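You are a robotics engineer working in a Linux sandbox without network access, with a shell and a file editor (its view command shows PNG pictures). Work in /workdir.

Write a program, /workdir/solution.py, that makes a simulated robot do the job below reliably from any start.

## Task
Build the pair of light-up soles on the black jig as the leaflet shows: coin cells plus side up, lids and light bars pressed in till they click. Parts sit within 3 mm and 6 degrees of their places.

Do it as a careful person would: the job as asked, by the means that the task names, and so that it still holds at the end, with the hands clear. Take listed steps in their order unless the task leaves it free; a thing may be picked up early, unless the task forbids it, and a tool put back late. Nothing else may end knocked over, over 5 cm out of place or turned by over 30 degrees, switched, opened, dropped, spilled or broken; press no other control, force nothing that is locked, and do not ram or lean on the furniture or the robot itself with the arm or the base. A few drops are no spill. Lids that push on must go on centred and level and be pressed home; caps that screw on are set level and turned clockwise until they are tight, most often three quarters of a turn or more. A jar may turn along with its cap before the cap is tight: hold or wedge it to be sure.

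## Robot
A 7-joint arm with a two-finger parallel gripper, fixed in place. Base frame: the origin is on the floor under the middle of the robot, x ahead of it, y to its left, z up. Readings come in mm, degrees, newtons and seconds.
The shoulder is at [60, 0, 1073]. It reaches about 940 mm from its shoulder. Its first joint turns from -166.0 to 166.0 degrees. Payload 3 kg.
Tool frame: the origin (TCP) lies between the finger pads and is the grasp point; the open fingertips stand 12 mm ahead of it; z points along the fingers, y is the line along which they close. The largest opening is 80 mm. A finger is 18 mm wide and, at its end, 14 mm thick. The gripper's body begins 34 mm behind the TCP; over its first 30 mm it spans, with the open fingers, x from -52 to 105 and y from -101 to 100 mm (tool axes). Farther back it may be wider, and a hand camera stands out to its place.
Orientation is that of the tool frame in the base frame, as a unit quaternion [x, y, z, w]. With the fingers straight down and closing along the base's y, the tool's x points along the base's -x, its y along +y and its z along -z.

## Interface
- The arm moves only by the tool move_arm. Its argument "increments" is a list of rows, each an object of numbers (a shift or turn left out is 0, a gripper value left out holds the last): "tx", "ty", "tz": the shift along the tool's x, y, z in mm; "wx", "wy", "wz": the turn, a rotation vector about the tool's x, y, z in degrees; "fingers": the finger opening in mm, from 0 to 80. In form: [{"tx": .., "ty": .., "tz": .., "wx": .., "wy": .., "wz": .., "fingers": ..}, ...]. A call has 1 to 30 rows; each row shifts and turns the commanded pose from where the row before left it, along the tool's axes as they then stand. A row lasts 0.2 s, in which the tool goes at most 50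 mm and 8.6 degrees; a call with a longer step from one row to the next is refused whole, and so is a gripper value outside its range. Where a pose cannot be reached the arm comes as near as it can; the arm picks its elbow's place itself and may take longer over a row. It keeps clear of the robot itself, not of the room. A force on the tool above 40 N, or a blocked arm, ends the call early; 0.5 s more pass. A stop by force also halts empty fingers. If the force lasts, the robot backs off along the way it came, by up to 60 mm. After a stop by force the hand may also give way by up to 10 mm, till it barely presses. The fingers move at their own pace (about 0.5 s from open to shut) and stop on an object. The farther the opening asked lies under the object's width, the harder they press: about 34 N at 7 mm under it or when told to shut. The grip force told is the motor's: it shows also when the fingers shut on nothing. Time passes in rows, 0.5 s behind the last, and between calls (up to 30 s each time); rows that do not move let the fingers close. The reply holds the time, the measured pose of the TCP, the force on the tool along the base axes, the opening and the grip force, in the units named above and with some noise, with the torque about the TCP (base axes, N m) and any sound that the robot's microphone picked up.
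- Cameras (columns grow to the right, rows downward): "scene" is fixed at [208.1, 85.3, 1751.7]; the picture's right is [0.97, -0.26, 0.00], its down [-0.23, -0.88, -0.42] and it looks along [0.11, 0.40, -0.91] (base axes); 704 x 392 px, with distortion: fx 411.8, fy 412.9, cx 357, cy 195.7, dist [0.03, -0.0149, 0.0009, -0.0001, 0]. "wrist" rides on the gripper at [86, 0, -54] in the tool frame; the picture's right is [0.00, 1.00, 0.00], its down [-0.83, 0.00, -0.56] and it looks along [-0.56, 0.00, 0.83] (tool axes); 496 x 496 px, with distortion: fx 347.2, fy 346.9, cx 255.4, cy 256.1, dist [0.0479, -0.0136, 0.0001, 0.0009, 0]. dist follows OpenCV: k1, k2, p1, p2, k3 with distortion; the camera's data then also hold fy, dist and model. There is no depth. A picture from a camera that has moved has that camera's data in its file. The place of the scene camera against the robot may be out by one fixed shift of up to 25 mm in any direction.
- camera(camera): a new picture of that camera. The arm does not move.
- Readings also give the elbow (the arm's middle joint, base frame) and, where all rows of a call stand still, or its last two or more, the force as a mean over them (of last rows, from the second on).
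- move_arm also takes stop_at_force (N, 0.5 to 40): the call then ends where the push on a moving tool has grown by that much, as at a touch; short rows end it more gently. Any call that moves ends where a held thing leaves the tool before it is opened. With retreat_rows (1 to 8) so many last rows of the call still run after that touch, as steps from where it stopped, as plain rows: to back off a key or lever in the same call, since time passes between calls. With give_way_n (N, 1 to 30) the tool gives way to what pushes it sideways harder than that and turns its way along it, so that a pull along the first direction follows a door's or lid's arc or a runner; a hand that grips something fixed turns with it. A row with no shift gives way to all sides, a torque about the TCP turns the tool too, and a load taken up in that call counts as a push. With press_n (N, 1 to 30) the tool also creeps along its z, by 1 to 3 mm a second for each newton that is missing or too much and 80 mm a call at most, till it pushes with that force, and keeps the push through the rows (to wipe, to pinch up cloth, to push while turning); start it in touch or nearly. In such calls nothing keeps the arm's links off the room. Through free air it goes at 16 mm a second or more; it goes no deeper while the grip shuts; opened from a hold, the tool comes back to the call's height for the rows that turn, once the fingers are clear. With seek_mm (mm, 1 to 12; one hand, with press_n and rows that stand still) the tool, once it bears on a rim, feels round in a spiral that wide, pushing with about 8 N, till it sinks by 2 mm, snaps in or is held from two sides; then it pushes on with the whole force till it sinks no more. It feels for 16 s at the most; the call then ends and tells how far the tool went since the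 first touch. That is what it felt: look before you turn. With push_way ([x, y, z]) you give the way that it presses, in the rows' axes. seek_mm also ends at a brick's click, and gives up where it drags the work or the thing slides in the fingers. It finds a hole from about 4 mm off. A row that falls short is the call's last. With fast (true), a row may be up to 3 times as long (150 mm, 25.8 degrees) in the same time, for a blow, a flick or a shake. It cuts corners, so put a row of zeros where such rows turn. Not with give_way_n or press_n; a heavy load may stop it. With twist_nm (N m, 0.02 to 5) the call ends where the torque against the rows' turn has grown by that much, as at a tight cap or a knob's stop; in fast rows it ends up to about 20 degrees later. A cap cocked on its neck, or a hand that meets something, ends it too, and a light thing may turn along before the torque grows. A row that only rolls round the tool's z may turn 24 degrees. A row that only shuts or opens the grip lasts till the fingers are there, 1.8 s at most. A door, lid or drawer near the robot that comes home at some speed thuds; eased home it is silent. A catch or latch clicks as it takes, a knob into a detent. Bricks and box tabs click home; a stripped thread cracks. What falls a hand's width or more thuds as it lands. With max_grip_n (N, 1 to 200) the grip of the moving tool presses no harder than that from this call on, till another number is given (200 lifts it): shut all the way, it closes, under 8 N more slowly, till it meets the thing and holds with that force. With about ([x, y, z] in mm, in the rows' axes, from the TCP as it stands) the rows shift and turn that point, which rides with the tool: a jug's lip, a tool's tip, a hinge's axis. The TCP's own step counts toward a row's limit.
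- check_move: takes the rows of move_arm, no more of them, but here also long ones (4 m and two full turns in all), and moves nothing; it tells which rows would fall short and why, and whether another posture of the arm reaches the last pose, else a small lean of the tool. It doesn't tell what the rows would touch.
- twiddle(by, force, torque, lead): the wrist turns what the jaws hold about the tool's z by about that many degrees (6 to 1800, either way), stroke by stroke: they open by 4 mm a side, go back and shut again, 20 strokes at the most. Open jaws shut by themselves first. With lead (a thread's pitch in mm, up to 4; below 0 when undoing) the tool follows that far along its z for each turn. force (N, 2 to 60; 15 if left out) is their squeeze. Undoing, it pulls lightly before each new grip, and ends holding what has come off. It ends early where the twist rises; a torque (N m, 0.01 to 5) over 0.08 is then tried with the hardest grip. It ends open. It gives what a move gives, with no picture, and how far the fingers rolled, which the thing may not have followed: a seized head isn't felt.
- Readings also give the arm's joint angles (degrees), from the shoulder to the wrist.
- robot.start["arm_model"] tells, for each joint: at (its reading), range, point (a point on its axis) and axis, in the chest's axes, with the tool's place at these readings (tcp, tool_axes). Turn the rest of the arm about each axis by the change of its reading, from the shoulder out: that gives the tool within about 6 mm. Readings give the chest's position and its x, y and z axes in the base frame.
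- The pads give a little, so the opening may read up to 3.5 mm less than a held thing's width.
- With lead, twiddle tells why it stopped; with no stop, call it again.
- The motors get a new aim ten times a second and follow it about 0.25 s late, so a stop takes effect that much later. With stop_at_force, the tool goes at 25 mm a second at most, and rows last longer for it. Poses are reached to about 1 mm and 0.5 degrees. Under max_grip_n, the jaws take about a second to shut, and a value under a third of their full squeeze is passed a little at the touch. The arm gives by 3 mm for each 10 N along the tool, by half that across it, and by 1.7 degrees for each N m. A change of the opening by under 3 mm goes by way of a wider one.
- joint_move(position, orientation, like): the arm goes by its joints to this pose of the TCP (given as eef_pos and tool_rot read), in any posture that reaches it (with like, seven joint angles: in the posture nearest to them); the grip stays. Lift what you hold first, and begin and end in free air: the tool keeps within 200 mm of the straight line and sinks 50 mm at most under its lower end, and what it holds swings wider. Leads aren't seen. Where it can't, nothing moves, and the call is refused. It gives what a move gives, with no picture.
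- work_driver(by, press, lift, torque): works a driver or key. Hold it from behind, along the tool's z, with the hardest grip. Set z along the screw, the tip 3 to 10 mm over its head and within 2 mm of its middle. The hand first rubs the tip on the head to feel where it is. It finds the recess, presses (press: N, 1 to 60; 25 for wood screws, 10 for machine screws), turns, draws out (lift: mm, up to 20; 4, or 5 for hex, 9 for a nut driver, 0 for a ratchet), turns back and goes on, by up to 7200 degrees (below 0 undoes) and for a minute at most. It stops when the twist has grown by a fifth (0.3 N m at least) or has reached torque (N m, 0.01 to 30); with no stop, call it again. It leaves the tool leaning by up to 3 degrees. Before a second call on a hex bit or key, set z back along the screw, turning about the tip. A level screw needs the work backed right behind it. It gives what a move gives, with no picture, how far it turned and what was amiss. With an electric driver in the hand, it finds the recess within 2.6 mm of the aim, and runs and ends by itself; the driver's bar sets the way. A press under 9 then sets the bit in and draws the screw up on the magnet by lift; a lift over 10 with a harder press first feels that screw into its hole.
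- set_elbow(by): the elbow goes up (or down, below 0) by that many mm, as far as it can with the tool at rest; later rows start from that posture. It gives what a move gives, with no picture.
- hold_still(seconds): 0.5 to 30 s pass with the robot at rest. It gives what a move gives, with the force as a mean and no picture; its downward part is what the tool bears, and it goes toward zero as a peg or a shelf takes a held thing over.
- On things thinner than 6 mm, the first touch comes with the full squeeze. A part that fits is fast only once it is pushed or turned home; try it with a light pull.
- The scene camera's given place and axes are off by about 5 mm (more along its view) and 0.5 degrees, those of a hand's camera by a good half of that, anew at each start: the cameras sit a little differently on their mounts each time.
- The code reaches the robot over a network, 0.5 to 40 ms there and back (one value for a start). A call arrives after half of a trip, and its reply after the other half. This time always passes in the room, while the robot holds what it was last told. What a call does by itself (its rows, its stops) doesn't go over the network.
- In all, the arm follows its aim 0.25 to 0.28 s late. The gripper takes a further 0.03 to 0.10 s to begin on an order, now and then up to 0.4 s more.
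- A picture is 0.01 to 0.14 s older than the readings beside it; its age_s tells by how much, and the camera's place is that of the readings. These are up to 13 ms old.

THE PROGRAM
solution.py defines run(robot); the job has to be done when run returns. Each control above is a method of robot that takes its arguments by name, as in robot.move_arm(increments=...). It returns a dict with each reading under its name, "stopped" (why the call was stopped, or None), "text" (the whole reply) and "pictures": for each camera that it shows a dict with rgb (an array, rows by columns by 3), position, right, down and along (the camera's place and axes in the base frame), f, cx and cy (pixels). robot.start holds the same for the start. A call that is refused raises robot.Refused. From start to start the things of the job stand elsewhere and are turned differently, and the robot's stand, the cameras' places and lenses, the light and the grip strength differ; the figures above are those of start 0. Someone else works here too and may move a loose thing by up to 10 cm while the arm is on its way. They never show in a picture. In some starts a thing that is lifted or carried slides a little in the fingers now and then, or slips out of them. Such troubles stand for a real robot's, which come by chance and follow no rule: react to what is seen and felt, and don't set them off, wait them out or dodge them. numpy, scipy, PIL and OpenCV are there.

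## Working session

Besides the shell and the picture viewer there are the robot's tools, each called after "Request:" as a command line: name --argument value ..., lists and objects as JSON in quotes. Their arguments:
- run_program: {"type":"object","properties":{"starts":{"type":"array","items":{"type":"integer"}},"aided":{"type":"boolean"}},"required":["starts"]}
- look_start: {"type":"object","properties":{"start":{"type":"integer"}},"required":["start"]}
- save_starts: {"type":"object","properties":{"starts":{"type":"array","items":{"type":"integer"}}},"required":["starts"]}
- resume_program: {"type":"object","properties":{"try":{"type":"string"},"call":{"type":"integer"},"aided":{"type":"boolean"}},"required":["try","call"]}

Start 0 reads:
t: 0.0
eef_pos: [-66.8, 375.9, 1032.0]
tool_rot: [0.0, 1.0, 0.0, 0.0]
contact_force: [0.7, 0.9, 0.3]
moment: [-0.02, 0.0, 0.0]
opening: 79.9
finger_force: 0.1
joint angles: [94.3, -24.4, 14.0, 149.2, 7.0, 54.7, 103.1]
elbow: [42.9, -56.4, 1394.1]
chest position: [-0.0, -0.0, 1073.1]
chest axes: [[1.0, 0.0, 0.0], [0.0, 1.0, 0.0], [0.0, 0.0, 1.0]]
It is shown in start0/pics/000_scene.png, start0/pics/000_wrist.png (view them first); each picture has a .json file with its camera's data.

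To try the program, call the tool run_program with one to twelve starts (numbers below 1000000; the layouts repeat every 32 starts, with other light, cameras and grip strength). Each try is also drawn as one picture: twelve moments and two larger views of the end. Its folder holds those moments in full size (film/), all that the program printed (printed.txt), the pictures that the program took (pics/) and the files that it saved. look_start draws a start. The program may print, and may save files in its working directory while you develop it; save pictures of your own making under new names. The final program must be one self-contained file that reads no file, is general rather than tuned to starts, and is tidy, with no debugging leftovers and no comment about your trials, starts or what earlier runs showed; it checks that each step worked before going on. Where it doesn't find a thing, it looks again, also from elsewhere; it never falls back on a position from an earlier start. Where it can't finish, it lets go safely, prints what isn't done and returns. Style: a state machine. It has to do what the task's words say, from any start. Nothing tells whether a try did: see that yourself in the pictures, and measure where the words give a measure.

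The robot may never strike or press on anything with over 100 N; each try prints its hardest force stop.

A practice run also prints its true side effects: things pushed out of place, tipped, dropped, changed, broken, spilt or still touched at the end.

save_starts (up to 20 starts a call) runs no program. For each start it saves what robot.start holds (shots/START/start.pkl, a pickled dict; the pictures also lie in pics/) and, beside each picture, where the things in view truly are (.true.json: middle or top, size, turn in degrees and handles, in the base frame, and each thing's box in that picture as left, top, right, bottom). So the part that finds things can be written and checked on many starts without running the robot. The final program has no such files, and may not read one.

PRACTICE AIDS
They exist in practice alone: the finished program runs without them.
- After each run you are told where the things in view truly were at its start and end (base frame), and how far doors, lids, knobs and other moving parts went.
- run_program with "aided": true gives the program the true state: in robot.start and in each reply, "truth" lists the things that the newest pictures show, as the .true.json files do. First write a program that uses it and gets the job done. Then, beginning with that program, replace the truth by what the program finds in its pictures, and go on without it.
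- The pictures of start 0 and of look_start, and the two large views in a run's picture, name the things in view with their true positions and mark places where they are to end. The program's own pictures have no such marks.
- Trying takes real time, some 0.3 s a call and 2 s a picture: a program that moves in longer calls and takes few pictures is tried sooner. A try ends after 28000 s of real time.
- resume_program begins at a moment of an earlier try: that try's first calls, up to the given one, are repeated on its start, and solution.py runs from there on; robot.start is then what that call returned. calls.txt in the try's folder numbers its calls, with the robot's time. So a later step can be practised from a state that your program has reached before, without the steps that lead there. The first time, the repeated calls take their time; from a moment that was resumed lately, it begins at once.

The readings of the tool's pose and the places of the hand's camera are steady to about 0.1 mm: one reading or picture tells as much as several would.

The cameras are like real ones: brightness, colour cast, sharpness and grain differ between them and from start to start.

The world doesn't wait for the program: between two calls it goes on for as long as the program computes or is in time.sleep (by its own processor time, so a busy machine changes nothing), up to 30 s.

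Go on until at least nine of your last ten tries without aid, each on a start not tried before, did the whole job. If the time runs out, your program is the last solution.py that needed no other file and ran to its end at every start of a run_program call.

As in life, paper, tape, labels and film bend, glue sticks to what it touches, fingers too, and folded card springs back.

```bash
cd /workdir; ls -laR . | head -50; cat start0/pics/*.json; nproc; free -g
```

```text
.:
total 16
drwxr-xr-x  4 agent agent 4096 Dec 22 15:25 .
drwxr-xr-x 22 root  root  4096 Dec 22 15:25 ..
drwxr-xr-x  2 agent agent 4096 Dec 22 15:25 pics
drwxr-xr-x  3 agent agent 4096 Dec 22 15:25 start0

./pics:
total 8
drwxr-xr-x 2 agent agent 4096 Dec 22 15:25 .
drwxr-xr-x 4 agent agent 4096 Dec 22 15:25 ..

./start0:
total 12
drwxr-xr-x 3 agent agent 4096 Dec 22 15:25 .
drwxr-xr-x 4 agent agent 4096 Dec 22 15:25 ..
drwxr-xr-x 2 agent agent 4096 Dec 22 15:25 pics

./start0/pics:
total 736
drwxr-xr-x 2 agent agent   4096 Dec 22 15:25 .
drwxr-xr-x 3 agent agent   4096 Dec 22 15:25 ..
-rw-r--r-- 1 agent agent    272 Jan  1  1970 000_scene.json
-rw-r--r-- 1 agent agent 405836 Jan  1  1970 000_scene.png
-rw-r--r-- 1 agent agent    273 Jan  1  1970 000_wrist.json
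-rw-r--r-- 1 agent agent 323670 Jan  1  1970 000_wrist.png
{"position": [208.1, 85.3, 1751.7], "right": [0.9661, -0.2582, 0.0], "down": [-0.2348, -0.8787, -0.4155], "along": [0.1073, 0.4014, -0.9096], "f": 411.8, "cx": 357.0, "cy": 195.7, "fy": 412.9, "dist": [0.03, -0.0149, 0.0009, -0.0001, 0], "model": "radial", "age_s": 0.052}{"position": [-152.5, 377.0, 1086.1], "right": [0.0009, 1.0, 0.0001], "down": [0.8262, -0.0008, 0.5634], "along": [0.5634, -0.0005, -0.8262], "f": 347.2, "cx": 255.4, "cy": 256.1, "fy": 346.9, "dist": [0.0479, -0.0136, 0.0001, 0.0009, 0], "model": "radial", "age_s": 0.044}2
               total        used        free      shared  buff/cache   available
Mem:               3           0           3           0           0           3
Swap:              0           0           0
```

View /workdir/start0/pics/000_scene.png

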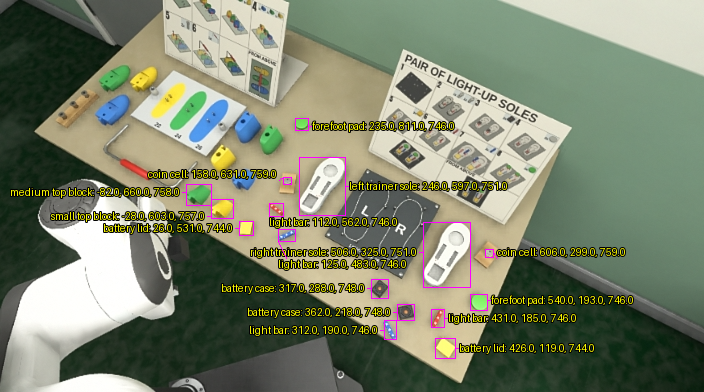

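View /workdir/start0/pics/000_wrist.png

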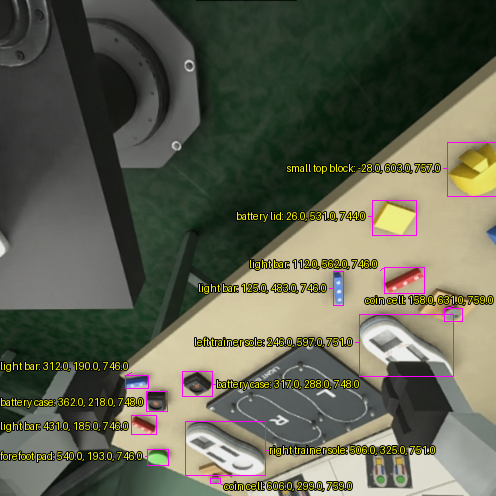

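Request:
save_starts --starts '[0,1,2,3,4,5,6,7,8,9,10,11,12,13,14,15]'

```text
shots/0: start.pkl, pics/000_scene.true.json, pics/000_wrist.true.json
shots/1: start.pkl, pics/000_scene.true.json, pics/000_wrist.true.json
shots/2: start.pkl, pics/000_scene.true.json, pics/000_wrist.true.json
shots/3: start.pkl, pics/000_scene.true.json, pics/000_wrist.true.json
shots/4: start.pkl, pics/000_scene.true.json, pics/000_wrist.true.json
shots/5: start.pkl, pics/000_scene.true.json, pics/000_wrist.true.json
shots/6: start.pkl, pics/000_scene.true.json, pics/000_wrist.true.json
shots/7: start.pkl, pics/000_scene.true.json, pics/000_wrist.true.json
shots/8: start.pkl, pics/000_scene.true.json, pics/000_wrist.true.json
shots/9: start.pkl, pics/000_scene.true.json, pics/000_wrist.true.json
shots/10: start.pkl, pics/000_scene.true.json, pics/000_wrist.true.json
shots/11: start.pkl, pics/000_scene.true.json, pics/000_wrist.true.json
shots/12: start.pkl, pics/000_scene.true.json, pics/000_wrist.true.json
shots/13: start.pkl, pics/000_scene.true.json, pics/000_wrist.true.json
shots/14: start.pkl, pics/000_scene.true.json, pics/000_wrist.true.json
shots/15: start.pkl, pics/000_scene.true.json, pics/000_wrist.true.json
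```

Request:
save_starts --starts '[16,17,18,19,20,21,22,23,24,25,26,27,28,29,30,31]'

```text
shots/16: start.pkl, pics/000_scene.true.json, pics/000_wrist.true.json
shots/17: start.pkl, pics/000_scene.true.json, pics/000_wrist.true.json
shots/18: start.pkl, pics/000_scene.true.json, pics/000_wrist.true.json
shots/19: start.pkl, pics/000_scene.true.json, pics/000_wrist.true.json
shots/20: start.pkl, pics/000_scene.true.json, pics/000_wrist.true.json
shots/21: start.pkl, pics/000_scene.true.json, pics/000_wrist.true.json
shots/22: start.pkl, pics/000_scene.true.json, pics/000_wrist.true.json
shots/23: start.pkl, pics/000_scene.true.json, pics/000_wrist.true.json
shots/24: start.pkl, pics/000_scene.true.json, pics/000_wrist.true.json
shots/25: start.pkl, pics/000_scene.true.json, pics/000_wrist.true.json
shots/26: start.pkl, pics/000_scene.true.json, pics/000_wrist.true.json
shots/27: start.pkl, pics/000_scene.true.json, pics/000_wrist.true.json
shots/28: start.pkl, pics/000_scene.true.json, pics/000_wrist.true.json
shots/29: start.pkl, pics/000_scene.true.json, pics/000_wrist.true.json
shots/30: start.pkl, pics/000_scene.true.json, pics/000_wrist.true.json
shots/31: start.pkl, pics/000_scene.true.json, pics/000_wrist.true.json
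```

```bash
cd /workdir; ls -R shots | head -30; cat shots/0/pics/*scene*.true.json
```

```text
shots:
0
1
10
11
12
13
14
15
16
17
18
19
2
20
21
22
23
24
25
26
27
28
29
3
30
31
4
5
6
{"time_s": 0.0, "things": [{"name": "left trainer sole", "centre": [246.0, 597.0, 751.0], "size": [72.0, 181.0, 22.0], "yaw": -44.0, "tilt": 0, "foot_top_z": [740.0, 762.0], "box": [299, 157, 345, 215]}, {"name": "battery case", "centre": [362.0, 218.0, 748.0], "size": [29.0, 35.0, 16.0], "yaw": 87.0, "tilt": 0, "foot_top_z": [740.0, 755.0], "box": [397, 304, 414, 320]}, {"name": "coin cell", "centre": [158.0, 631.0, 759.0], "size": [20.0, 20.0, 3.0], "yaw": -20.0, "tilt": 0, "foot_top_z": [757.0, 760.0], "box": [283, 177, 291, 184]}, {"name": "forefoot pad", "centre": [235.0, 811.0, 746.0], "size": [38.0, 38.0, 12.0], "yaw": -134.0, "tilt": 0, "foot_top_z": [740.0, 752.0], "box": [295, 118, 308, 130]}, {"name": "right trainer sole", "centre": [506.0, 325.0, 751.0], "size": [72.0, 181.0, 22.0], "yaw": -50.0, "tilt": 0, "foot_top_z": [740.0, 762.0], "box": [423, 222, 470, 287]}, {"name": "battery case", "centre": [317.0, 288.0, 748.0], "size": [29.0, 35.0, 16.0], "yaw": 125.0, "tilt": 0, "foot_top_z": [740.0, 755.0], "box": [371, 279, 388, 298]}, {"name": "coin cell", "centre": [606.0, 299.0, 759.0], "size": [20.0, 20.0, 3.0], "yaw": -59.0, "tilt": 0, "foot_top_z": [757.0, 760.0], "box": [485, 249, 493, 257]}, {"name": "forefoot pad", "centre": [540.0, 193.0, 746.0], "size": [38.0, 38.0, 12.0], "yaw": -95.0, "tilt": 0, "foot_top_z": [740.0, 752.0], "box": [470, 294, 487, 310]}, {"name": "light bar", "centre": [112.0, 562.0, 746.0], "size": [9.0, 44.0, 13.0], "yaw": -144.0, "tilt": 0, "foot_top_z": [740.0, 753.0], "box": [269, 203, 283, 216]}, {"name": "light bar", "centre": [125.0, 483.0, 746.0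], "size": [9.0, 44.0, 13.0], "yaw": 100.0, "tilt": 0, "foot_top_z": [740.0, 753.0], "box": [278, 229, 295, 241]}, {"name": "battery lid", "centre": [26.0, 531.0, 744.0], "size": [29.0, 35.0, 9.0], "yaw": -19.0, "tilt": 0, "foot_top_z": [740.0, 749.0], "box": [239, 221, 253, 235]}, {"name": "light bar", "centre": [431.0, 185.0, 746.0], "size": [9.0, 44.0, 13.0], "yaw": -47.0, "tilt": 0, "foot_top_z": [740.0, 753.0], "box": [431, 309, 444, 327]}, {"name": "light bar", "centre": [312.0, 190.0, 746.0], "size": [9.0, 44.0, 13.0], "yaw": -167.0, "tilt": 0, "foot_top_z": [740.0, 753.0], "box": [384, 320, 396, 339]}, {"name": "battery lid", "centre": [426.0, 119.0, 744.0], "size": [29.0, 35.0, 9.0], "yaw": -143.0, "tilt": 0, "foot_top_z": [740.0, 749.0], "box": [435, 338, 455, 358]}, {"name": "small top block", "centre": [-28.0, 603.0, 757.0], "size": [44.0, 51.0, 33.0], "yaw": -42.0, "tilt": 0, "foot_top_z": [740.0, 773.0], "box": [211, 199, 233, 218]}, {"name": "medium top block", "centre": [-82.0, 660.0, 758.0], "size": [48.0, 55.0, 36.0], "yaw": -47.0, "tilt": 0, "foot_top_z": [740.0, 776.0], "box": [186, 184, 211, 205]}]}
```

```bash
cd /workdir; ls -la shots/0 shots/0/pics; python3 -c "
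import pickle
d=pickle.load(open('shots/0/start.pkl','rb'))
for k,v in d.items():
    if k=='pictures':
        for c,p in v.items():
            print(c,{kk:(vv.shape if kk=='rgb' else vv) for kk,vv in p.items()})
    else: print(k,repr(v))
import cv2,scipy,numpy,sys
print(cv2.__version__,scipy.__version__,numpy.__version__,sys.version)
"; pip list 2>/dev/null; which gcc g++
python3 -c "
import cv2,numpy as np
for g in range(4):
    ims=[cv2.imread(f'shots/{i}/pics/000_scene.png') for i in range(g*8,g*8+8)]
    print([i.shape for i in ims])
    ims=[cv2.resize(i,(704,392)) for i in ims]
    cv2.imwrite(f'pics/sheet{g}.png',np.vstack([np.hstack(ims[j:j+2]) for j in range(0,8,2)]))
"
```

```text
shots/0:
total 1548
drwxr-xr-x  3 agent agent    4096 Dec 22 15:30 .
drwxr-xr-x 34 agent agent    4096 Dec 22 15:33 ..
drwxr-xr-x  2 agent agent    4096 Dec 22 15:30 pics
-rw-r--r--  1 agent agent 1568845 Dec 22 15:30 start.pkl

shots/0/pics:
total 724
drwxr-xr-x 2 agent agent   4096 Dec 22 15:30 .
drwxr-xr-x 3 agent agent   4096 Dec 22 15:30 ..
-rw-r--r-- 1 agent agent    272 Jan  1  1970 000_scene.json
-rw-r--r-- 1 agent agent 397396 Jan  1  1970 000_scene.png
-rw-r--r-- 1 agent agent   2757 Jan  1  1970 000_scene.true.json
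-rw-r--r-- 1 agent agent    273 Jan  1  1970 000_wrist.json
-rw-r--r-- 1 agent agent 312462 Jan  1  1970 000_wrist.png
-rw-r--r-- 1 agent agent   2670 Jan  1  1970 000_wrist.true.json
stopped None
text 't: 0.0\neef_pos: [-66.8, 375.9, 1032.0]\ntool_rot: [0.0, 1.0, 0.0, 0.0]\ncontact_force: [0.7, 0.9, 0.3]\nmoment: [-0.02, 0.0, 0.0]\nopening: 79.9\nfinger_force: 0.1\njoint angles: [94.3, -24.4, 14.0, 149.2, 7.0, 54.7, 103.1]\nelbow: [42.9, -56.4, 1394.1]\nchest position: [-0.0, -0.0, 1073.1]\nchest axes: [[1.0, 0.0, 0.0], [0.0, 1.0, 0.0], [0.0, 0.0, 1.0]]'
t 0.0
eef_pos [-66.8, 375.9, 1032.0]
tool_rot [0.0, 1.0, 0.0, 0.0]
contact_force [0.7, 0.9, 0.3]
moment [-0.02, 0.0, 0.0]
opening 79.9
finger_force 0.1
joint angles [94.3, -24.4, 14.0, 149.2, 7.0, 54.7, 103.1]
elbow [42.9, -56.4, 1394.1]
chest position [-0.0, -0.0, 1073.1]
chest axes [[1.0, 0.0, 0.0], [0.0, 1.0, 0.0], [0.0, 0.0, 1.0]]
scene {'position': array([ 208.1,   85.3, 1751.7]), 'right': array([ 0.9661, -0.2582,  0.    ]), 'down': array([-0.2348, -0.8787, -0.4155]), 'along': array([ 0.1073,  0.4014, -0.9096]), 'f': 411.8, 'cx': 357.0, 'cy': 195.7, 'fy': 412.9, 'dist': array([ 0.03  , -0.0149,  0.0009, -0.0001,  0.    ]), 'model': 'radial', 'age_s': 0.052, 'rgb': (392, 704, 3)}
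wrist {'position': array([-152.5,  377. , 1086.1]), 'right': array([9.e-04, 1.e+00, 1.e-04]), 'down': array([ 8.262e-01, -8.000e-04,  5.634e-01]), 'along': array([ 5.634e-01, -5.000e-04, -8.262e-01]), 'f': 347.2, 'cx': 255.4, 'cy': 256.1, 'fy': 346.9, 'dist': array([ 0.0479, -0.0136,  0.0001,  0.0009,  0.    ]), 'model': 'radial', 'age_s': 0.044, 'rgb': (496, 496, 3)}
arm_model {'at': [94.32, -24.37, 14.0, 149.21, 7.02, 54.72, 103.05], 'range': [[-164.0, 164.0], [-99.0, 99.0], [-164.0, 164.0], [6.0, 174.0], [-164.0, 164.0], [-33.0, 179.0], [-209.0, 119.0]], 'point': [[60.0, 0.0, 0.0], [60.0, 0.0, 0.0], [69.8, -130.0, 287.8], [44.4, -58.8, 320.9], [-46.8, 290.4, 165.9], [-46.8, 290.4, 165.9], [-66.7, 376.1, 59.0]], 'axis': [[0.0, 0.0, 1.0], [-0.9972, -0.0754, 0.0], [0.0311, -0.4115, 0.9109], [-0.9509, -0.2928, -0.0998], [-0.1843, 0.7953, -0.5775], [-0.9742, -0.2258, -0.0001], [0.0001, 0.0001, -1.0]], 'slides': [False, False, False, False, False, False, False], 'tcp': [-66.7, 376.1, -41.0], 'tool_axes': [[-1.0, 0.0, -0.0001], [0.0, 1.0, 0.0001], [0.0001, 0.0001, -1.0]]}
4.12.0 1.16.1 2.3.5 3.13.15 (main, Aug  5 2026, 12:25:43) [GCC 15.3.0]
[(392, 704, 3), (392, 704, 3), (392, 704, 3), (392, 704, 3), (392, 704, 3), (392, 704, 3), (392, 704, 3), (392, 704, 3)]
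[(392, 704, 3), (392, 704, 3), (392, 704, 3), (392, 704, 3), (392, 704, 3), (392, 704, 3), (392, 704, 3), (392, 704, 3)]
[(392, 704, 3), (392, 704, 3), (392, 704, 3), (392, 704, 3), (392, 704, 3), (392, 704, 3), (392, 704, 3), (392, 704, 3)]
[(392, 704, 3), (392, 704, 3), (392, 704, 3), (392, 704, 3), (392, 704, 3), (392, 704, 3), (392, 704, 3), (392, 704, 3)]which: no gcc in (/usr/local/sbin:/usr/local/bin:/usr/sbin:/usr/bin:/sbin:/bin)
which: no g++ in (/usr/local/sbin:/usr/local/bin:/usr/sbin:/usr/bin:/sbin:/bin)
```

View /workdir/pics/sheet0.png

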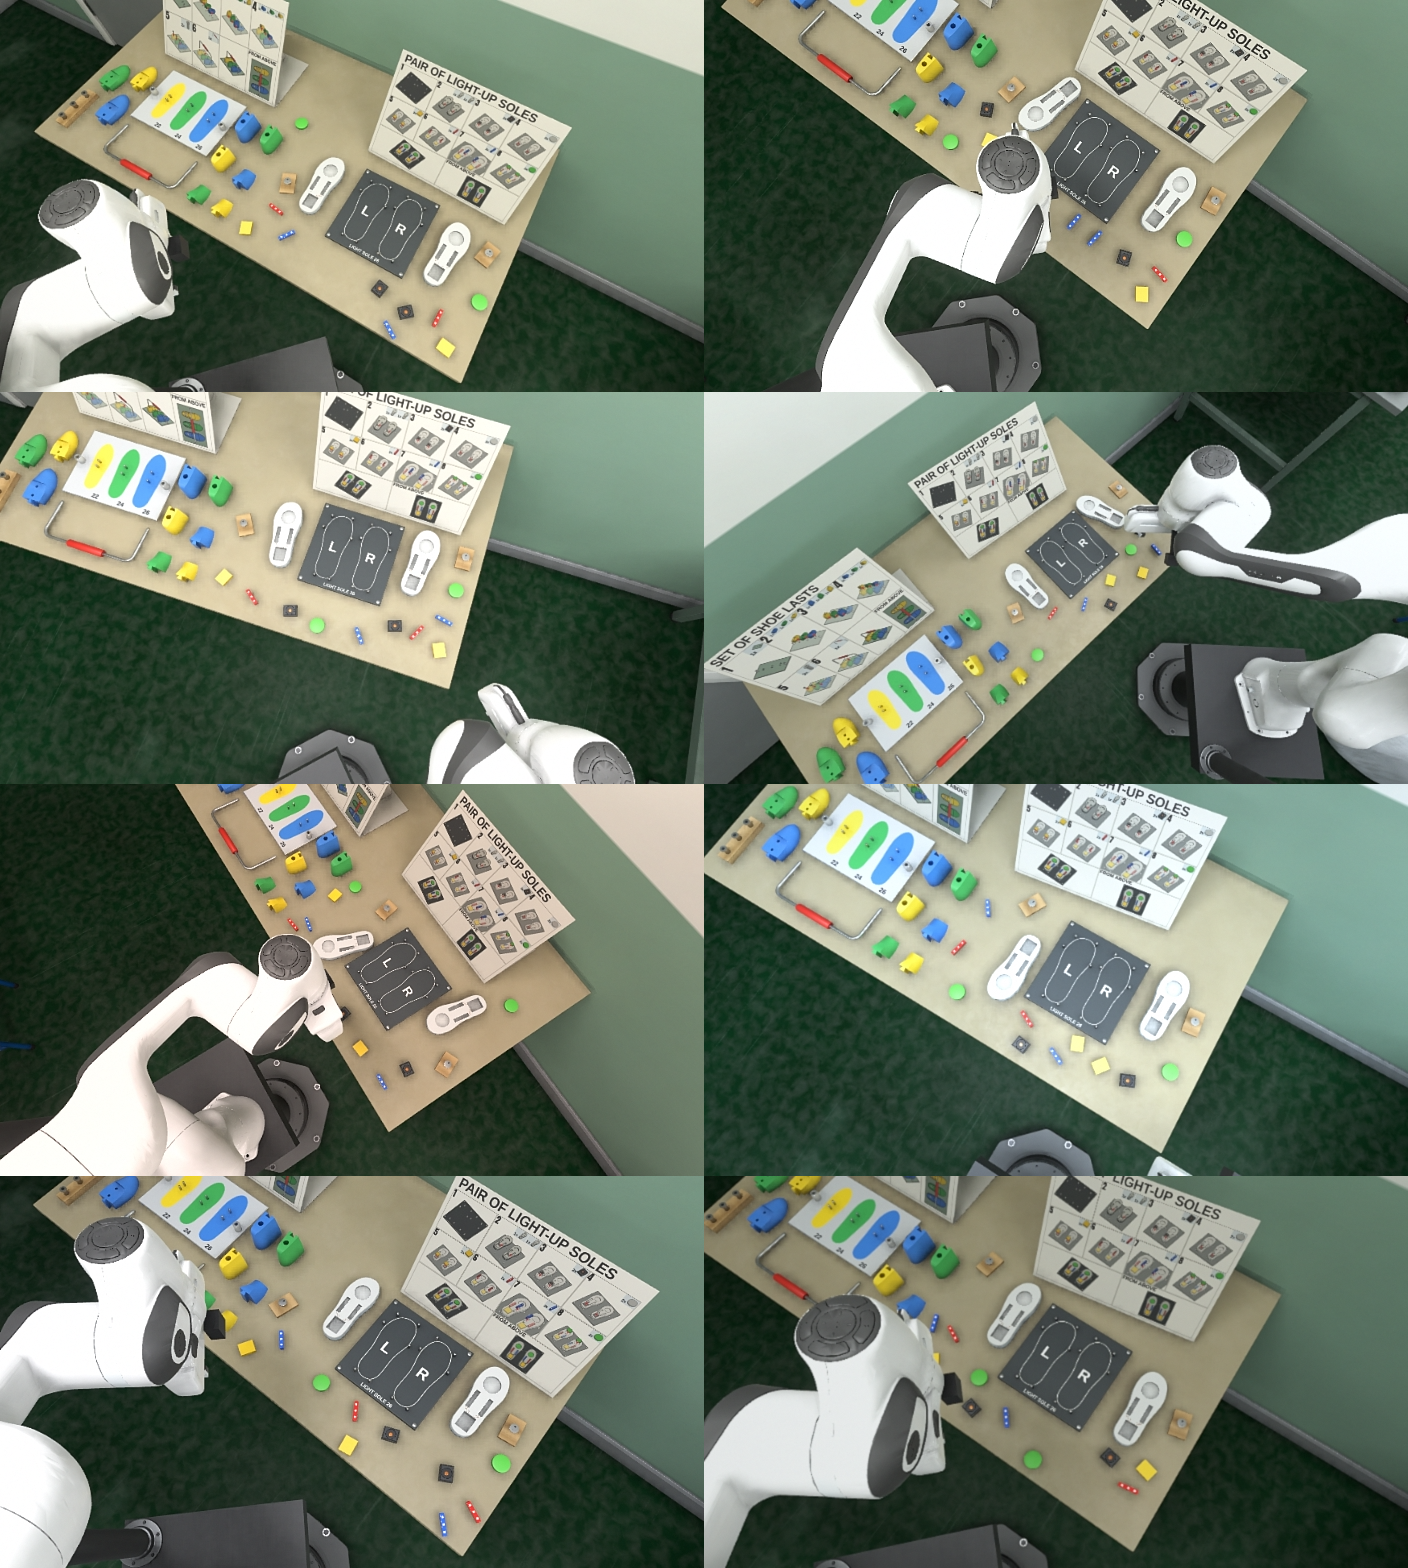

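View /workdir/pics/sheet1.png

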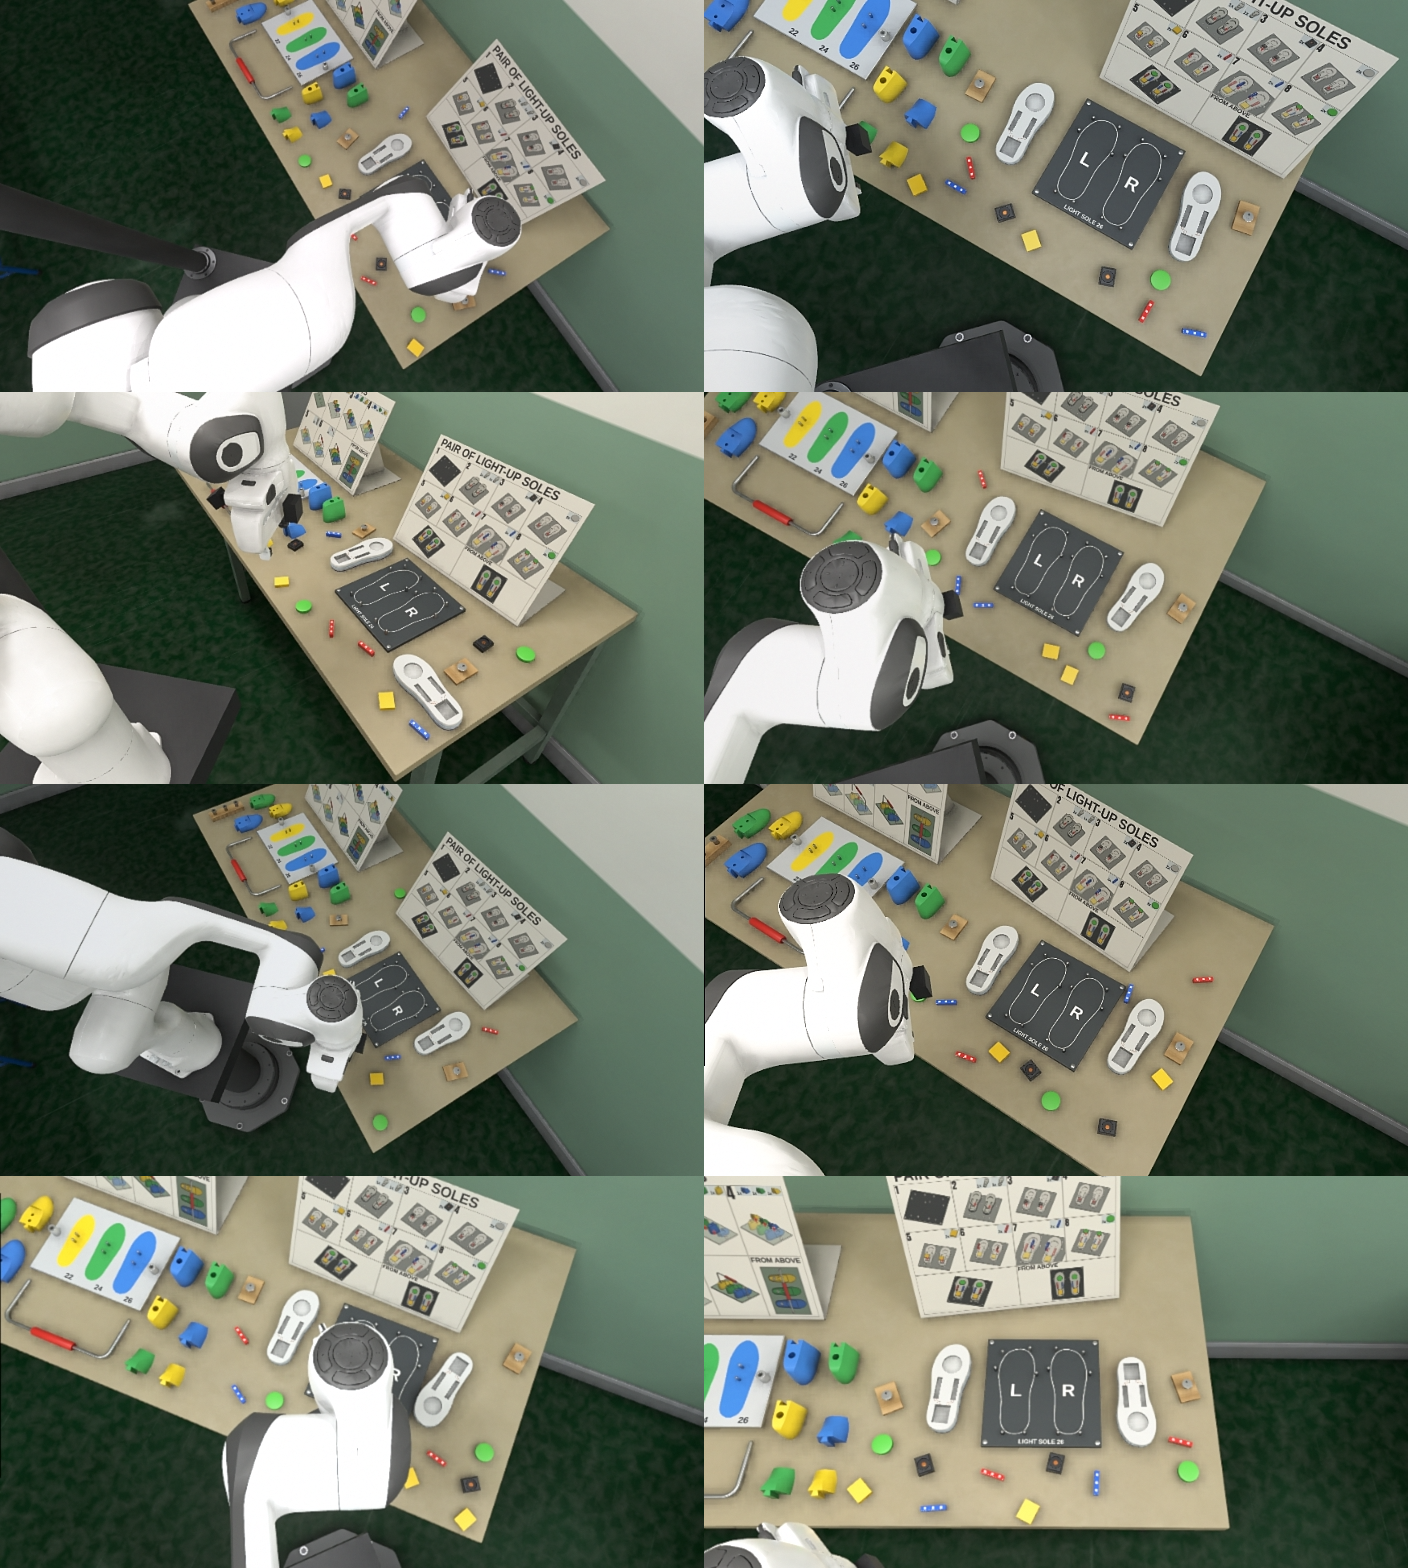

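```bash
cd /workdir; python3 -c "
import pickle,json,numpy as np
for i in range(32):
    d=pickle.load(open(f'shots/{i}/start.pkl','rb'))
    t=json.load(open(f'shots/{i}/pics/000_scene.true.json'))['things']
    s=[(x['centre'],x['yaw'],x['size']) for x in t if 'sole' in x['name']]
    p=d['pictures']
    print(i,d['eef_pos'],d['tool_rot'],d['chest position'][2],round(p['scene']['f']),p['wrist']['f'],len(t),[(a,b) for a,b,c in s], set(tuple(c) for a,b,c in s))
"
```

```text
0 [-66.8, 375.9, 1032.0] [0.0, 1.0, 0.0, 0.0] 1073.1 412 347.2 16 [([246.0, 597.0, 751.0], -44.0), ([506.0, 325.0, 751.0], -50.0)] {(72.0, 181.0, 22.0)}
1 [320.9, 455.5, 1024.0] [0.0, 1.0, 0.0, 0.0] 1073.0 423 347.2 16 [([391.0, 717.0, 751.0], 121.0), ([641.0, 438.0, 751.0], -47.0)] {(72.0, 181.0, 22.0)}
2 [469.0, 123.8, 998.6] [0.0, 1.0, 0.0, 0.0] 1072.9 396 347.2 14 [([278.0, 757.0, 751.0], -36.0), ([559.0, 526.0, 751.0], -49.0)] {(72.0, 181.0, 22.0)}
3 [409.3, 381.9, 1013.4] [0.0, 1.0, 0.0, 0.0] 1073.0 315 347.2 15 [([325.0, 742.0, 751.0], -44.0), ([600.0, 503.0, 751.0], -27.0)] {(72.0, 181.0, 22.0)}
4 [393.8, 116.2, 1027.3] [0.0, 1.0, 0.0, 0.0] 1073.0 368 347.2 14 [([559.0, 272.0, 751.0], 70.0), ([716.0, -71.0, 751.0], 81.0)] {(72.0, 181.0, 22.0)}
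5 [372.4, -124.5, 1065.5] [0.0, 1.0, 0.0, 0.0] 1073.1 420 347.2 15 [([576.0, 371.0, 751.0], 89.0), ([678.0, 18.0, 751.0], -91.0)] {(72.0, 181.0, 22.0)}
6 [48.2, 456.8, 1025.6] [0.0, 1.0, 0.0, 0.0] 1072.9 447 347.2 16 [([306.0, 636.0, 751.0], -42.0), ([563.0, 377.0, 751.0], -45.0)] {(72.0, 181.0, 22.0)}
7 [152.9, 386.7, 1078.4] [0.0, 1.0, 0.0, 0.0] 1073.1 437 347.2 14 [([282.0, 672.0, 751.0], -42.0), ([520.0, 391.0, 751.0], -43.0)] {(72.0, 181.0, 22.0)}
8 [439.0, 306.4, 1015.1] [0.0, 1.0, 0.0, 0.0] 1073.0 367 347.2 16 [([262.0, 602.0, 751.0], -41.0), ([508.0, 316.0, 751.0], -42.0), ([569.0, 665.0, 873.0], -49.0)] {(420.0, 193.0, 265.0), (72.0, 181.0, 22.0)}
9 [35.4, 529.9, 993.0] [0.0, 1.0, 0.0, 0.0] 1073.1 522 347.2 16 [([312.0, 597.0, 751.0], -42.0), ([583.0, 326.0, 751.0], -37.0)] {(72.0, 181.0, 22.0)}
10 [234.3, 363.2, 1027.5] [0.0, 1.0, 0.0, 0.0] 1073.0 444 347.2 14 [([327.0, 673.0, 751.0], -48.0), ([541.0, 286.0, 751.0], 43.0)] {(72.0, 181.0, 22.0)}
11 [225.2, 424.6, 1070.9] [0.0, 1.0, 0.0, 0.0] 1073.0 430 347.2 15 [([319.0, 665.0, 751.0], -41.0), ([599.0, 416.0, 751.0], -54.0)] {(72.0, 181.0, 22.0)}
12 [482.6, 51.6, 991.1] [0.0, 1.0, 0.0, 0.0] 1072.9 348 347.2 12 [([444.0, 416.0, 751.0], -42.0), ([728.0, 208.0, 751.0], -45.0)] {(72.0, 181.0, 22.0)}
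13 [91.0, 479.0, 1062.6] [0.0, 1.0, 0.0, 0.0] 1073.0 483 347.2 15 [([222.0, 695.0, 751.0], -37.0), ([489.0, 445.0, 751.0], -47.0)] {(72.0, 181.0, 22.0)}
14 [206.9, 395.5, 1066.5] [0.0, 1.0, 0.0, 0.0] 1073.1 493 347.2 14 [([180.0, 676.0, 751.0], -47.0), ([425.0, 421.0, 751.0], 122.0)] {(72.0, 181.0, 22.0)}
15 [111.5, 390.1, 1036.4] [0.0, 1.0, 0.0, 0.0] 1073.0 522 347.2 16 [([393.0, 660.0, 751.0], -50.0), ([630.0, 386.0, 751.0], 138.0)] {(72.0, 181.0, 22.0)}
16 [-6.0, 473.7, 1087.4] [0.0, 1.0, 0.0, 0.0] 1073.0 455 347.2 15 [([219.0, 717.0, 751.0], -46.0), ([478.0, 471.0, 751.0], 131.0)] {(72.0, 181.0, 22.0)}
17 [29.2, 499.7, 1066.9] [-0.001, 1.0, 0.001, 0.0] 1073.0 404 347.2 16 [([333.0, 655.0, 751.0], -48.0), ([560.0, 387.0, 751.0], -52.0)] {(72.0, 181.0, 22.0)}
18 [299.8, 464.6, 1057.5] [0.0, 1.0, 0.0, 0.0] 1072.9 336 347.2 16 [([457.0, 510.0, 751.0], -44.0), ([705.0, 244.0, 751.0], 121.0)] {(72.0, 181.0, 22.0)}
19 [12.6, 413.0, 987.7] [0.0, 1.0, 0.0, 0.0] 1072.9 518 347.2 16 [([333.0, 592.0, 751.0], -41.0), ([594.0, 361.0, 751.0], 130.0)] {(72.0, 181.0, 22.0)}
20 [40.3, 430.5, 1057.1] [0.0, 1.0, 0.0, 0.0] 1073.0 446 347.2 16 [([173.0, 610.0, 751.0], -139.0), ([536.0, 353.0, 751.0], -45.0)] {(72.0, 181.0, 22.0)}
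21 [401.7, 272.2, 1090.1] [0.0, 1.0, 0.0, 0.0] 1072.9 494 347.2 15 [([198.0, 659.0, 751.0], -44.0), ([454.0, 418.0, 751.0], -49.0)] {(72.0, 181.0, 22.0)}
22 [435.9, 213.2, 1081.1] [0.0, 1.0, 0.0, 0.0] 1072.8 395 347.2 14 [([206.0, 527.0, 751.0], -39.0), ([589.0, 409.0, 751.0], 139.0)] {(72.0, 181.0, 22.0)}
23 [465.9, 194.6, 1035.3] [0.0, 1.0, 0.0, 0.0] 1072.8 522 347.2 14 [([232.0, 773.0, 751.0], -42.0), ([469.0, 489.0, 751.0], -43.0)] {(72.0, 181.0, 22.0)}
24 [456.4, 61.1, 1063.6] [0.0, 1.0, 0.0, 0.0] 1073.1 522 347.2 15 [([301.0, 570.0, 751.0], -39.0), ([609.0, 361.0, 751.0], -54.0)] {(72.0, 181.0, 22.0)}
25 [238.6, 354.6, 1044.8] [0.0, 1.0, 0.0, 0.0] 1073.0 378 347.2 14 [([327.0, 657.0, 751.0], -40.0), ([648.0, 449.0, 751.0], -42.0)] {(72.0, 181.0, 22.0)}
26 [485.7, -25.4, 1031.0] [0.0, 1.0, 0.0, 0.0] 1073.1 361 347.2 15 [([687.0, 277.0, 751.0], -86.0), ([698.0, -85.0, 751.0], -85.0)] {(72.0, 181.0, 22.0)}
27 [420.0, 162.5, 1021.9] [0.0, 1.0, 0.0, 0.0] 1072.9 490 347.2 15 [([246.0, 575.0, 751.0], -30.0), ([607.0, 428.0, 751.0], -41.0)] {(72.0, 181.0, 22.0)}
28 [481.9, 218.0, 1012.1] [0.0, 1.0, 0.0, 0.0] 1073.0 438 347.2 15 [([267.0, 740.0, 751.0], -46.0), ([522.0, 473.0, 751.0], -44.0)] {(72.0, 181.0, 22.0)}
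29 [-121.3, 362.4, 1059.3] [0.0, 1.0, 0.0, 0.0] 1072.9 401 347.2 15 [([156.0, 650.0, 751.0], -48.0), ([455.0, 395.0, 751.0], -46.0)] {(72.0, 181.0, 22.0)}
30 [415.9, 31.4, 1006.7] [0.0, 1.0, 0.0, 0.0] 1073.1 374 347.2 14 [([316.0, 591.0, 751.0], -39.0), ([588.0, 342.0, 751.0], -49.0)] {(72.0, 181.0, 22.0)}
31 [-85.2, 387.0, 1024.2] [0.0, 1.0, 0.0, 0.0] 1073.1 408 347.2 16 [([202.0, 674.0, 751.0], -37.0), ([468.0, 420.0, 751.0], -45.0)] {(72.0, 181.0, 22.0)}
```

```bash
mkdir -p /workdir/dev; cd /workdir; cat > dev/base.py <<'EOF'
import numpy as np, cv2, pickle, time
from scipy.spatial.transform import Rotation as Rot

CAM_IN_TOOL = np.array([86.0, 0.0, -54.0])
CAM_TILT = np.degrees(np.arctan2(0.5634, 0.8262))

def down_pose(yaw, pitch=0.0):
    """Tool down; the camera looks towards heading yaw; pitch>0 swings the fingers forward."""
    return (Rot.from_euler('z', yaw, degrees=True) * Rot.from_euler('y', 180 - pitch, degrees=True)).as_matrix()

class Arm:
    def __init__(s, robot):
        s.r = robot; s.last = robot.start
        s.p = np.array(robot.start['eef_pos'], float); s.R = Rot.from_quat(robot.start['tool_rot']).as_matrix()
        s.n = 0
    def rows(s, p, R, step=45., turn=8., **kw):
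        p = np.array(p, float)
        rv = Rot.from_matrix(s.R.T @ R).as_rotvec(degrees=True)
        n = int(max(1, np.ceil(np.linalg.norm(p - s.p) / step), np.ceil(np.linalg.norm(rv) / turn)))
        out = []; Rc = s.R.copy(); d = (p - s.p) / n; dR = Rot.from_rotvec(rv / n, degrees=True).as_matrix()
        for i in range(n):
            t = Rc.T @ d
            out.append(dict(zip(('tx','ty','tz','wx','wy','wz'), map(float, [*t, *(rv / n)])), **kw)); Rc = Rc @ dR
        s.p, s.R = p, R
        return out
    def go(s, p, R=None, step=45., fingers=None, still=0, **opt):
        R = s.R if R is None else R
        rows = s.rows(p, R, step, **({} if fingers is None else {'fingers': fingers})) + [{}] * still
        for i in range(0, len(rows), 30):
            s.last = s.r.move_arm(increments=rows[i:i+30], **opt)
            if s.last['stopped']:
                print('STOP', s.last['stopped']); 
                s.sync(); break
        return s.last
    def sync(s):
        s.p = np.array(s.last['eef_pos'], float); s.R = Rot.from_quat(s.last['tool_rot']).as_matrix()
    def look_at(s, target, yaw, elev, dist):
        """elev: angle of the view from straight down"""
        R = down_pose(yaw, elev - CAM_TILT)
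        along = R @ np.array([-0.5634, 0, 0.8262])
        return np.array(target) - along * dist - R @ CAM_IN_TOOL, R
    def snap(s, name, cam='wrist'):
        r = s.r.camera(camera=cam)
        pickle.dump(r, open(f'{name}.pkl', 'wb'))
        return r
EOF
python3 - <<'EOF'
import pickle,numpy as np,cv2
d=pickle.load(open('/workdir/shots/0/start.pkl','rb'))
p=d['pictures']['scene']
def ray(p,u,v):
    K=np.array([[p['f'],0,p['cx']],[0,p['fy'],p['cy']],[0,0,1]])
    x,y=cv2.undistortPoints(np.array([[[u,v]]],float),K,np.array(p['dist']))[0,0]
    return x*p['right']+y*p['down']+p['along']
for u,v,z in [(369,151,740),(508,224,740),(403,50,1005),(571,127,1005),(366,169,745),(439,205,745),(403,278,745),(325,234,745)]:
    r=ray(p,u,v); print(p['position']+r*(z-p['position'][2])/r[2])
EOF
```

```text
[396.33067639 657.47915041 740.        ]
[687.22854176 351.95203307 740.        ]
[ 499.10807468  752.23457518 1005.        ]
[ 780.59884835  452.55572184 1005.        ]
[371.86511324 601.44003733 745.        ]
[530.37603843 447.15650459 745.        ]
[378.87194674 286.01309158 745.        ]
[219.26079949 446.31681475 745.        ]
```

```bash
cd /workdir; cat dev/base.py > solution.py; cat >> solution.py <<'EOF'
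def run(robot):
    a = Arm(robot)
    print(robot.start.get('truth'))
    h = 44.
    f = np.array([np.cos(np.radians(h)), np.sin(np.radians(h)), 0]); l = np.array([-f[1], f[0], 0])
    c = np.array([591., 553, 872]); up = np.array([98., 97, 265]); up /= np.linalg.norm(up)
    a.go(*a.look_at(c, h, 62, 340), still=2); r = a.snap('leaf_all'); print(r['text']); print(r.get('truth'))
    k = 0
    for v in (70, -10, -90):
        for u in ((150, 50, -50, -150) if v > -50 else (100, -100)):
            a.go(*a.look_at(c + up * v + l * u, h, 55, 150 if v>-50 else 160), still=2); r = a.snap(f'leaf{k}'); k += 1
            print(r['eef_pos'], r['joint angles'])
    a.go(*a.look_at(c, h, 62, 340))
    j = np.array([375., 445, 745])
    a.go(*a.look_at(j, h, 0, 260), still=2); r = a.snap('jig'); print(r['text']); print(r.get('truth'))
    for n, p in dict(soleL=(246, 597, 760), cell=(158, 631, 760), bar=(112, 562, 750), bar2=(125, 483, 750), lid=(26, 531, 745), case=(317, 288, 750), pad=(540, 193, 750), cell2=(606, 299, 760), soleR=(506, 325, 760)).items():
        a.go(*a.look_at(p, h, 10, 170), still=2); r = a.snap(n + '_a')
        a.go(*a.look_at(p, h, 40, 150), still=2); r = a.snap(n + '_b')
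        print(n, r['eef_pos'], r['joint angles'])
EOF
```

```text
(no output)
```

Request:
run_program --starts '[0]' --aided true

```text
start 0: the program crashed; ended at 5 s after 4 calls; force stops 0; side effects: none; picture: runs/003_start0/film.png
truly, at the start (base frame, mm): left trainer sole middle [246.0, 597.0, 751.0], turned -44.0 degrees; battery case middle [362.0, 218.0, 748.0], turned 87.0 degrees; coin cell middle [158.0, 631.0, 759.0], turned -20.0 degrees; forefoot pad middle [235.0, 811.0, 746.0], turned -134.0 degrees; right trainer sole middle [506.0, 325.0, 751.0], turned -50.0 degrees; battery case middle [317.0, 288.0, 748.0], turned 125.0 degrees; coin cell middle [606.0, 299.0, 759.0], turned -59.0 degrees; forefoot pad middle [540.0, 193.0, 746.0], turned -95.0 degrees; light bar middle [112.0, 562.0, 746.0], turned -144.0 degrees; light bar middle [125.0, 483.0, 746.0], turned 100.0 degrees; battery lid middle [26.0, 531.0, 744.0], turned -19.0 degrees; light bar middle [431.0, 185.0, 746.0], turned -47.0 degrees; light bar middle [312.0, 190.0, 746.0], turned -167.0 degrees; battery lid middle [426.0, 119.0, 744.0], turned -143.0 degrees; small top block middle [-28.0, 603.0, 757.0], turned -42.0 degrees; medium top block middle [-82.0, 660.0, 758.0], turned -47.0 degrees
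truly, at the end (base frame, mm): battery case middle [362.0, 218.0, 748.0], turned 87.0 degrees; right trainer sole middle [506.0, 325.0, 751.0], turned -50.0 degrees; battery case middle [317.0, 288.0, 748.0], turned 125.0 degrees; coin cell middle [606.0, 299.0, 759.0], turned -59.0 degrees; forefoot pad middle [540.0, 193.0, 746.0], turned -95.0 degrees; light bar middle [431.0, 185.0, 746.0], turned -47.0 degrees; light bar middle [312.0, 190.0, 746.0], turned -167.0 degrees; battery lid middle [426.0, 119.0, 744.0], turned -143.0 degrees; light-up sole leaflet middle [610.0, 581.0, 873.0], turned -48.0 degrees; medium heel part middle [134.0, 763.0, 770.0], turned -42.0 degrees
 {'name': 'battery case', 'centre': [362.0, 218.0, 748.0], 'size': [29.0, 35.0, 16.0], 'yaw': 87.0, 'tilt': 0, 'foot_top_z': [740.0, 755.0]}, {'name': 'coin cell', 'centre': [158.0, 631.0, 759.0], 'size': [20.0, 20.0, 3.0], 'yaw': -20.0, 'tilt': 0, 'foot_top_z': [757.0, 760.0]}, {'name': 'forefoot pad', 'centre': [235.0, 811.0, 746.0], 'size': [38.0, 38.0, 12.0], 'yaw': -134.0, 'tilt': 0, 'foot_top_z': [740.0, 752.0]}, {'name': 'right trainer sole', 'centre': [506.0, 325.0, 751.0], 'size': [72.0, 181.0, 22.0], 'yaw': -50.0, 'tilt': 0, 'foot_top_z': [740.0, 762.0]}, {'name': 'battery case', 'centre': [317.0, 288.0, 748.0], 'size': [29.0, 35.0, 16.0], 'yaw': 125.0, 'tilt': 0, 'foot_top_z': [740.0, 755.0]}, {'name': 'coin cell', 'centre': [606.0, 299.0, 759.0], 'size': [20.0, 20.0, 3.0], 'yaw': -59.0, 'tilt': 0, 'foot_top_z': [757.0, 760.0]}, {'name': 'forefoot pad', 'centre': [540.0, 193.0, 746.0], 'size': [38.0, 38.0, 12.0], 'yaw': -95.0, 'tilt': 0, 'foot_top_z': [740.0, 752.0]}, {'name': 'light bar', 'centre': [112.0, 562.0, 746.0], 'size': [9.0, 44.0, 13.0], 'yaw': -144.0, 'tilt': 0, 'foot_top_z':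 [740.0, 753.0]}, {'name': 'light bar', 'centre': [125.0, 483.0, 746.0], 'size': [9.0, 44.0, 13.0], 'yaw': 100.0, 'tilt': 0, 'foot_top_z': [740.0, 753.0]}, {'name': 'battery lid', 'centre': [26.0, 531.0, 744.0], 'size': [29.0, 35.0, 9.0], 'yaw': -19.0, 'tilt': 0, 'foot_top_z': [740.0, 749.0]}, {'name': 'light bar', 'centre': [431.0, 185.0, 746.0], 'size': [9.0, 44.0, 13.0], 'yaw': -47.0, 'tilt': 0, 'foot_top_z': [740.0, 753.0]}, {'name': 'light bar', 'centre': [312.0, 190.0, 746.0], 'size': [9.0, 44.0, 13.0], 'yaw': -167.0, 'tilt': 0, 'foot_top_z': [740.0, 753.0]}, {'name': 'battery lid', 'centre': [426.0, 119.0, 744.0], 'size': [29.0, 35.0, 9.0], 'yaw': -143.0, 'tilt': 0, 'foot_top_z': [740.0, 749.0]}, {'name': 'light-up sole leaflet', 'centre': [610.0, 581.0, 873.0], 'size': [420.0, 193.0, 265.0], 'yaw': -48.0, 'tilt': 0, 'foot_top_z': [740.0, 1005.0]}, {'name': 'parts board', 'centre': [606.0, 299.0, 748.0], 'size': [40.0, 60.0, 17.0], 'yaw': -59.0, 'tilt': 0, 'foot_top_z': [740.0, 757.0]}]
Traceback (most recent call last):
  File "solution.py", line 57, in run
    print(r['eef_pos'], r['joint angles'])
          ~^^^^^^^^^^^
KeyError: 'eef_pos'
```

```bash
cd /workdir; ls runs/003_start0 runs/003_start0/*/; cat runs/003_start0/calls.txt; python3 -c "
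import pickle
d=pickle.load(open('runs/003_start0/leaf_all.pkl','rb'))
print({k:v for k,v in d.items() if k not in('pictures','truth')})
print({k:v for k,v in d['pictures']['wrist'].items() if k!='rgb'})"
sed -i "s/r\['eef_pos'\], r\['joint angles'\]/a.last['eef_pos'], a.last['joint angles'], list(a.last['pictures'])/; s/print(r.get('truth'))/pass/; s/print(robot.start.get('truth'))/print([t for t in robot.start.get('truth') if t['name'] not in ('light bar','battery lid')])/" solution.py
```

```text
runs/003_start0:
calls.txt
film
film.png
leaf0.pkl
leaf_all.pkl
pics
printed.txt
solution.py

runs/003_start0/film/:
00_0s.png
01_0s.png
02_0s.png
03_5s.png
04_5s.png
05_5s.png
06_5s.png
07_5s.png
08_5s.png
09_5s.png
10_5s.png
11_5s.png

runs/003_start0/pics/:
000_scene.json
000_scene.png
000_wrist.json
000_wrist.png
002_wrist.json
002_wrist.png
005_wrist.json
005_wrist.png
1 3.3 s move_arm
2 3.3 s camera
3 5.5 s move_arm
4 5.5 s camera
{'stopped': None, 'text': 'taken', 'taken': ''}
{'position': array([ 374.2,  346.4, 1032.4]), 'right': array([-6.915e-01,  7.223e-01,  4.000e-04]), 'down': array([0.3401, 0.325 , 0.8824]), 'along': array([ 0.6373,  0.6104, -0.4705]), 'f': 347.2, 'cx': 255.4, 'cy': 256.1, 'fy': 346.9, 'dist': array([ 0.0479, -0.0136,  0.0001,  0.0009,  0.    ]), 'model': 'radial', 'age_s': 0.048}
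```

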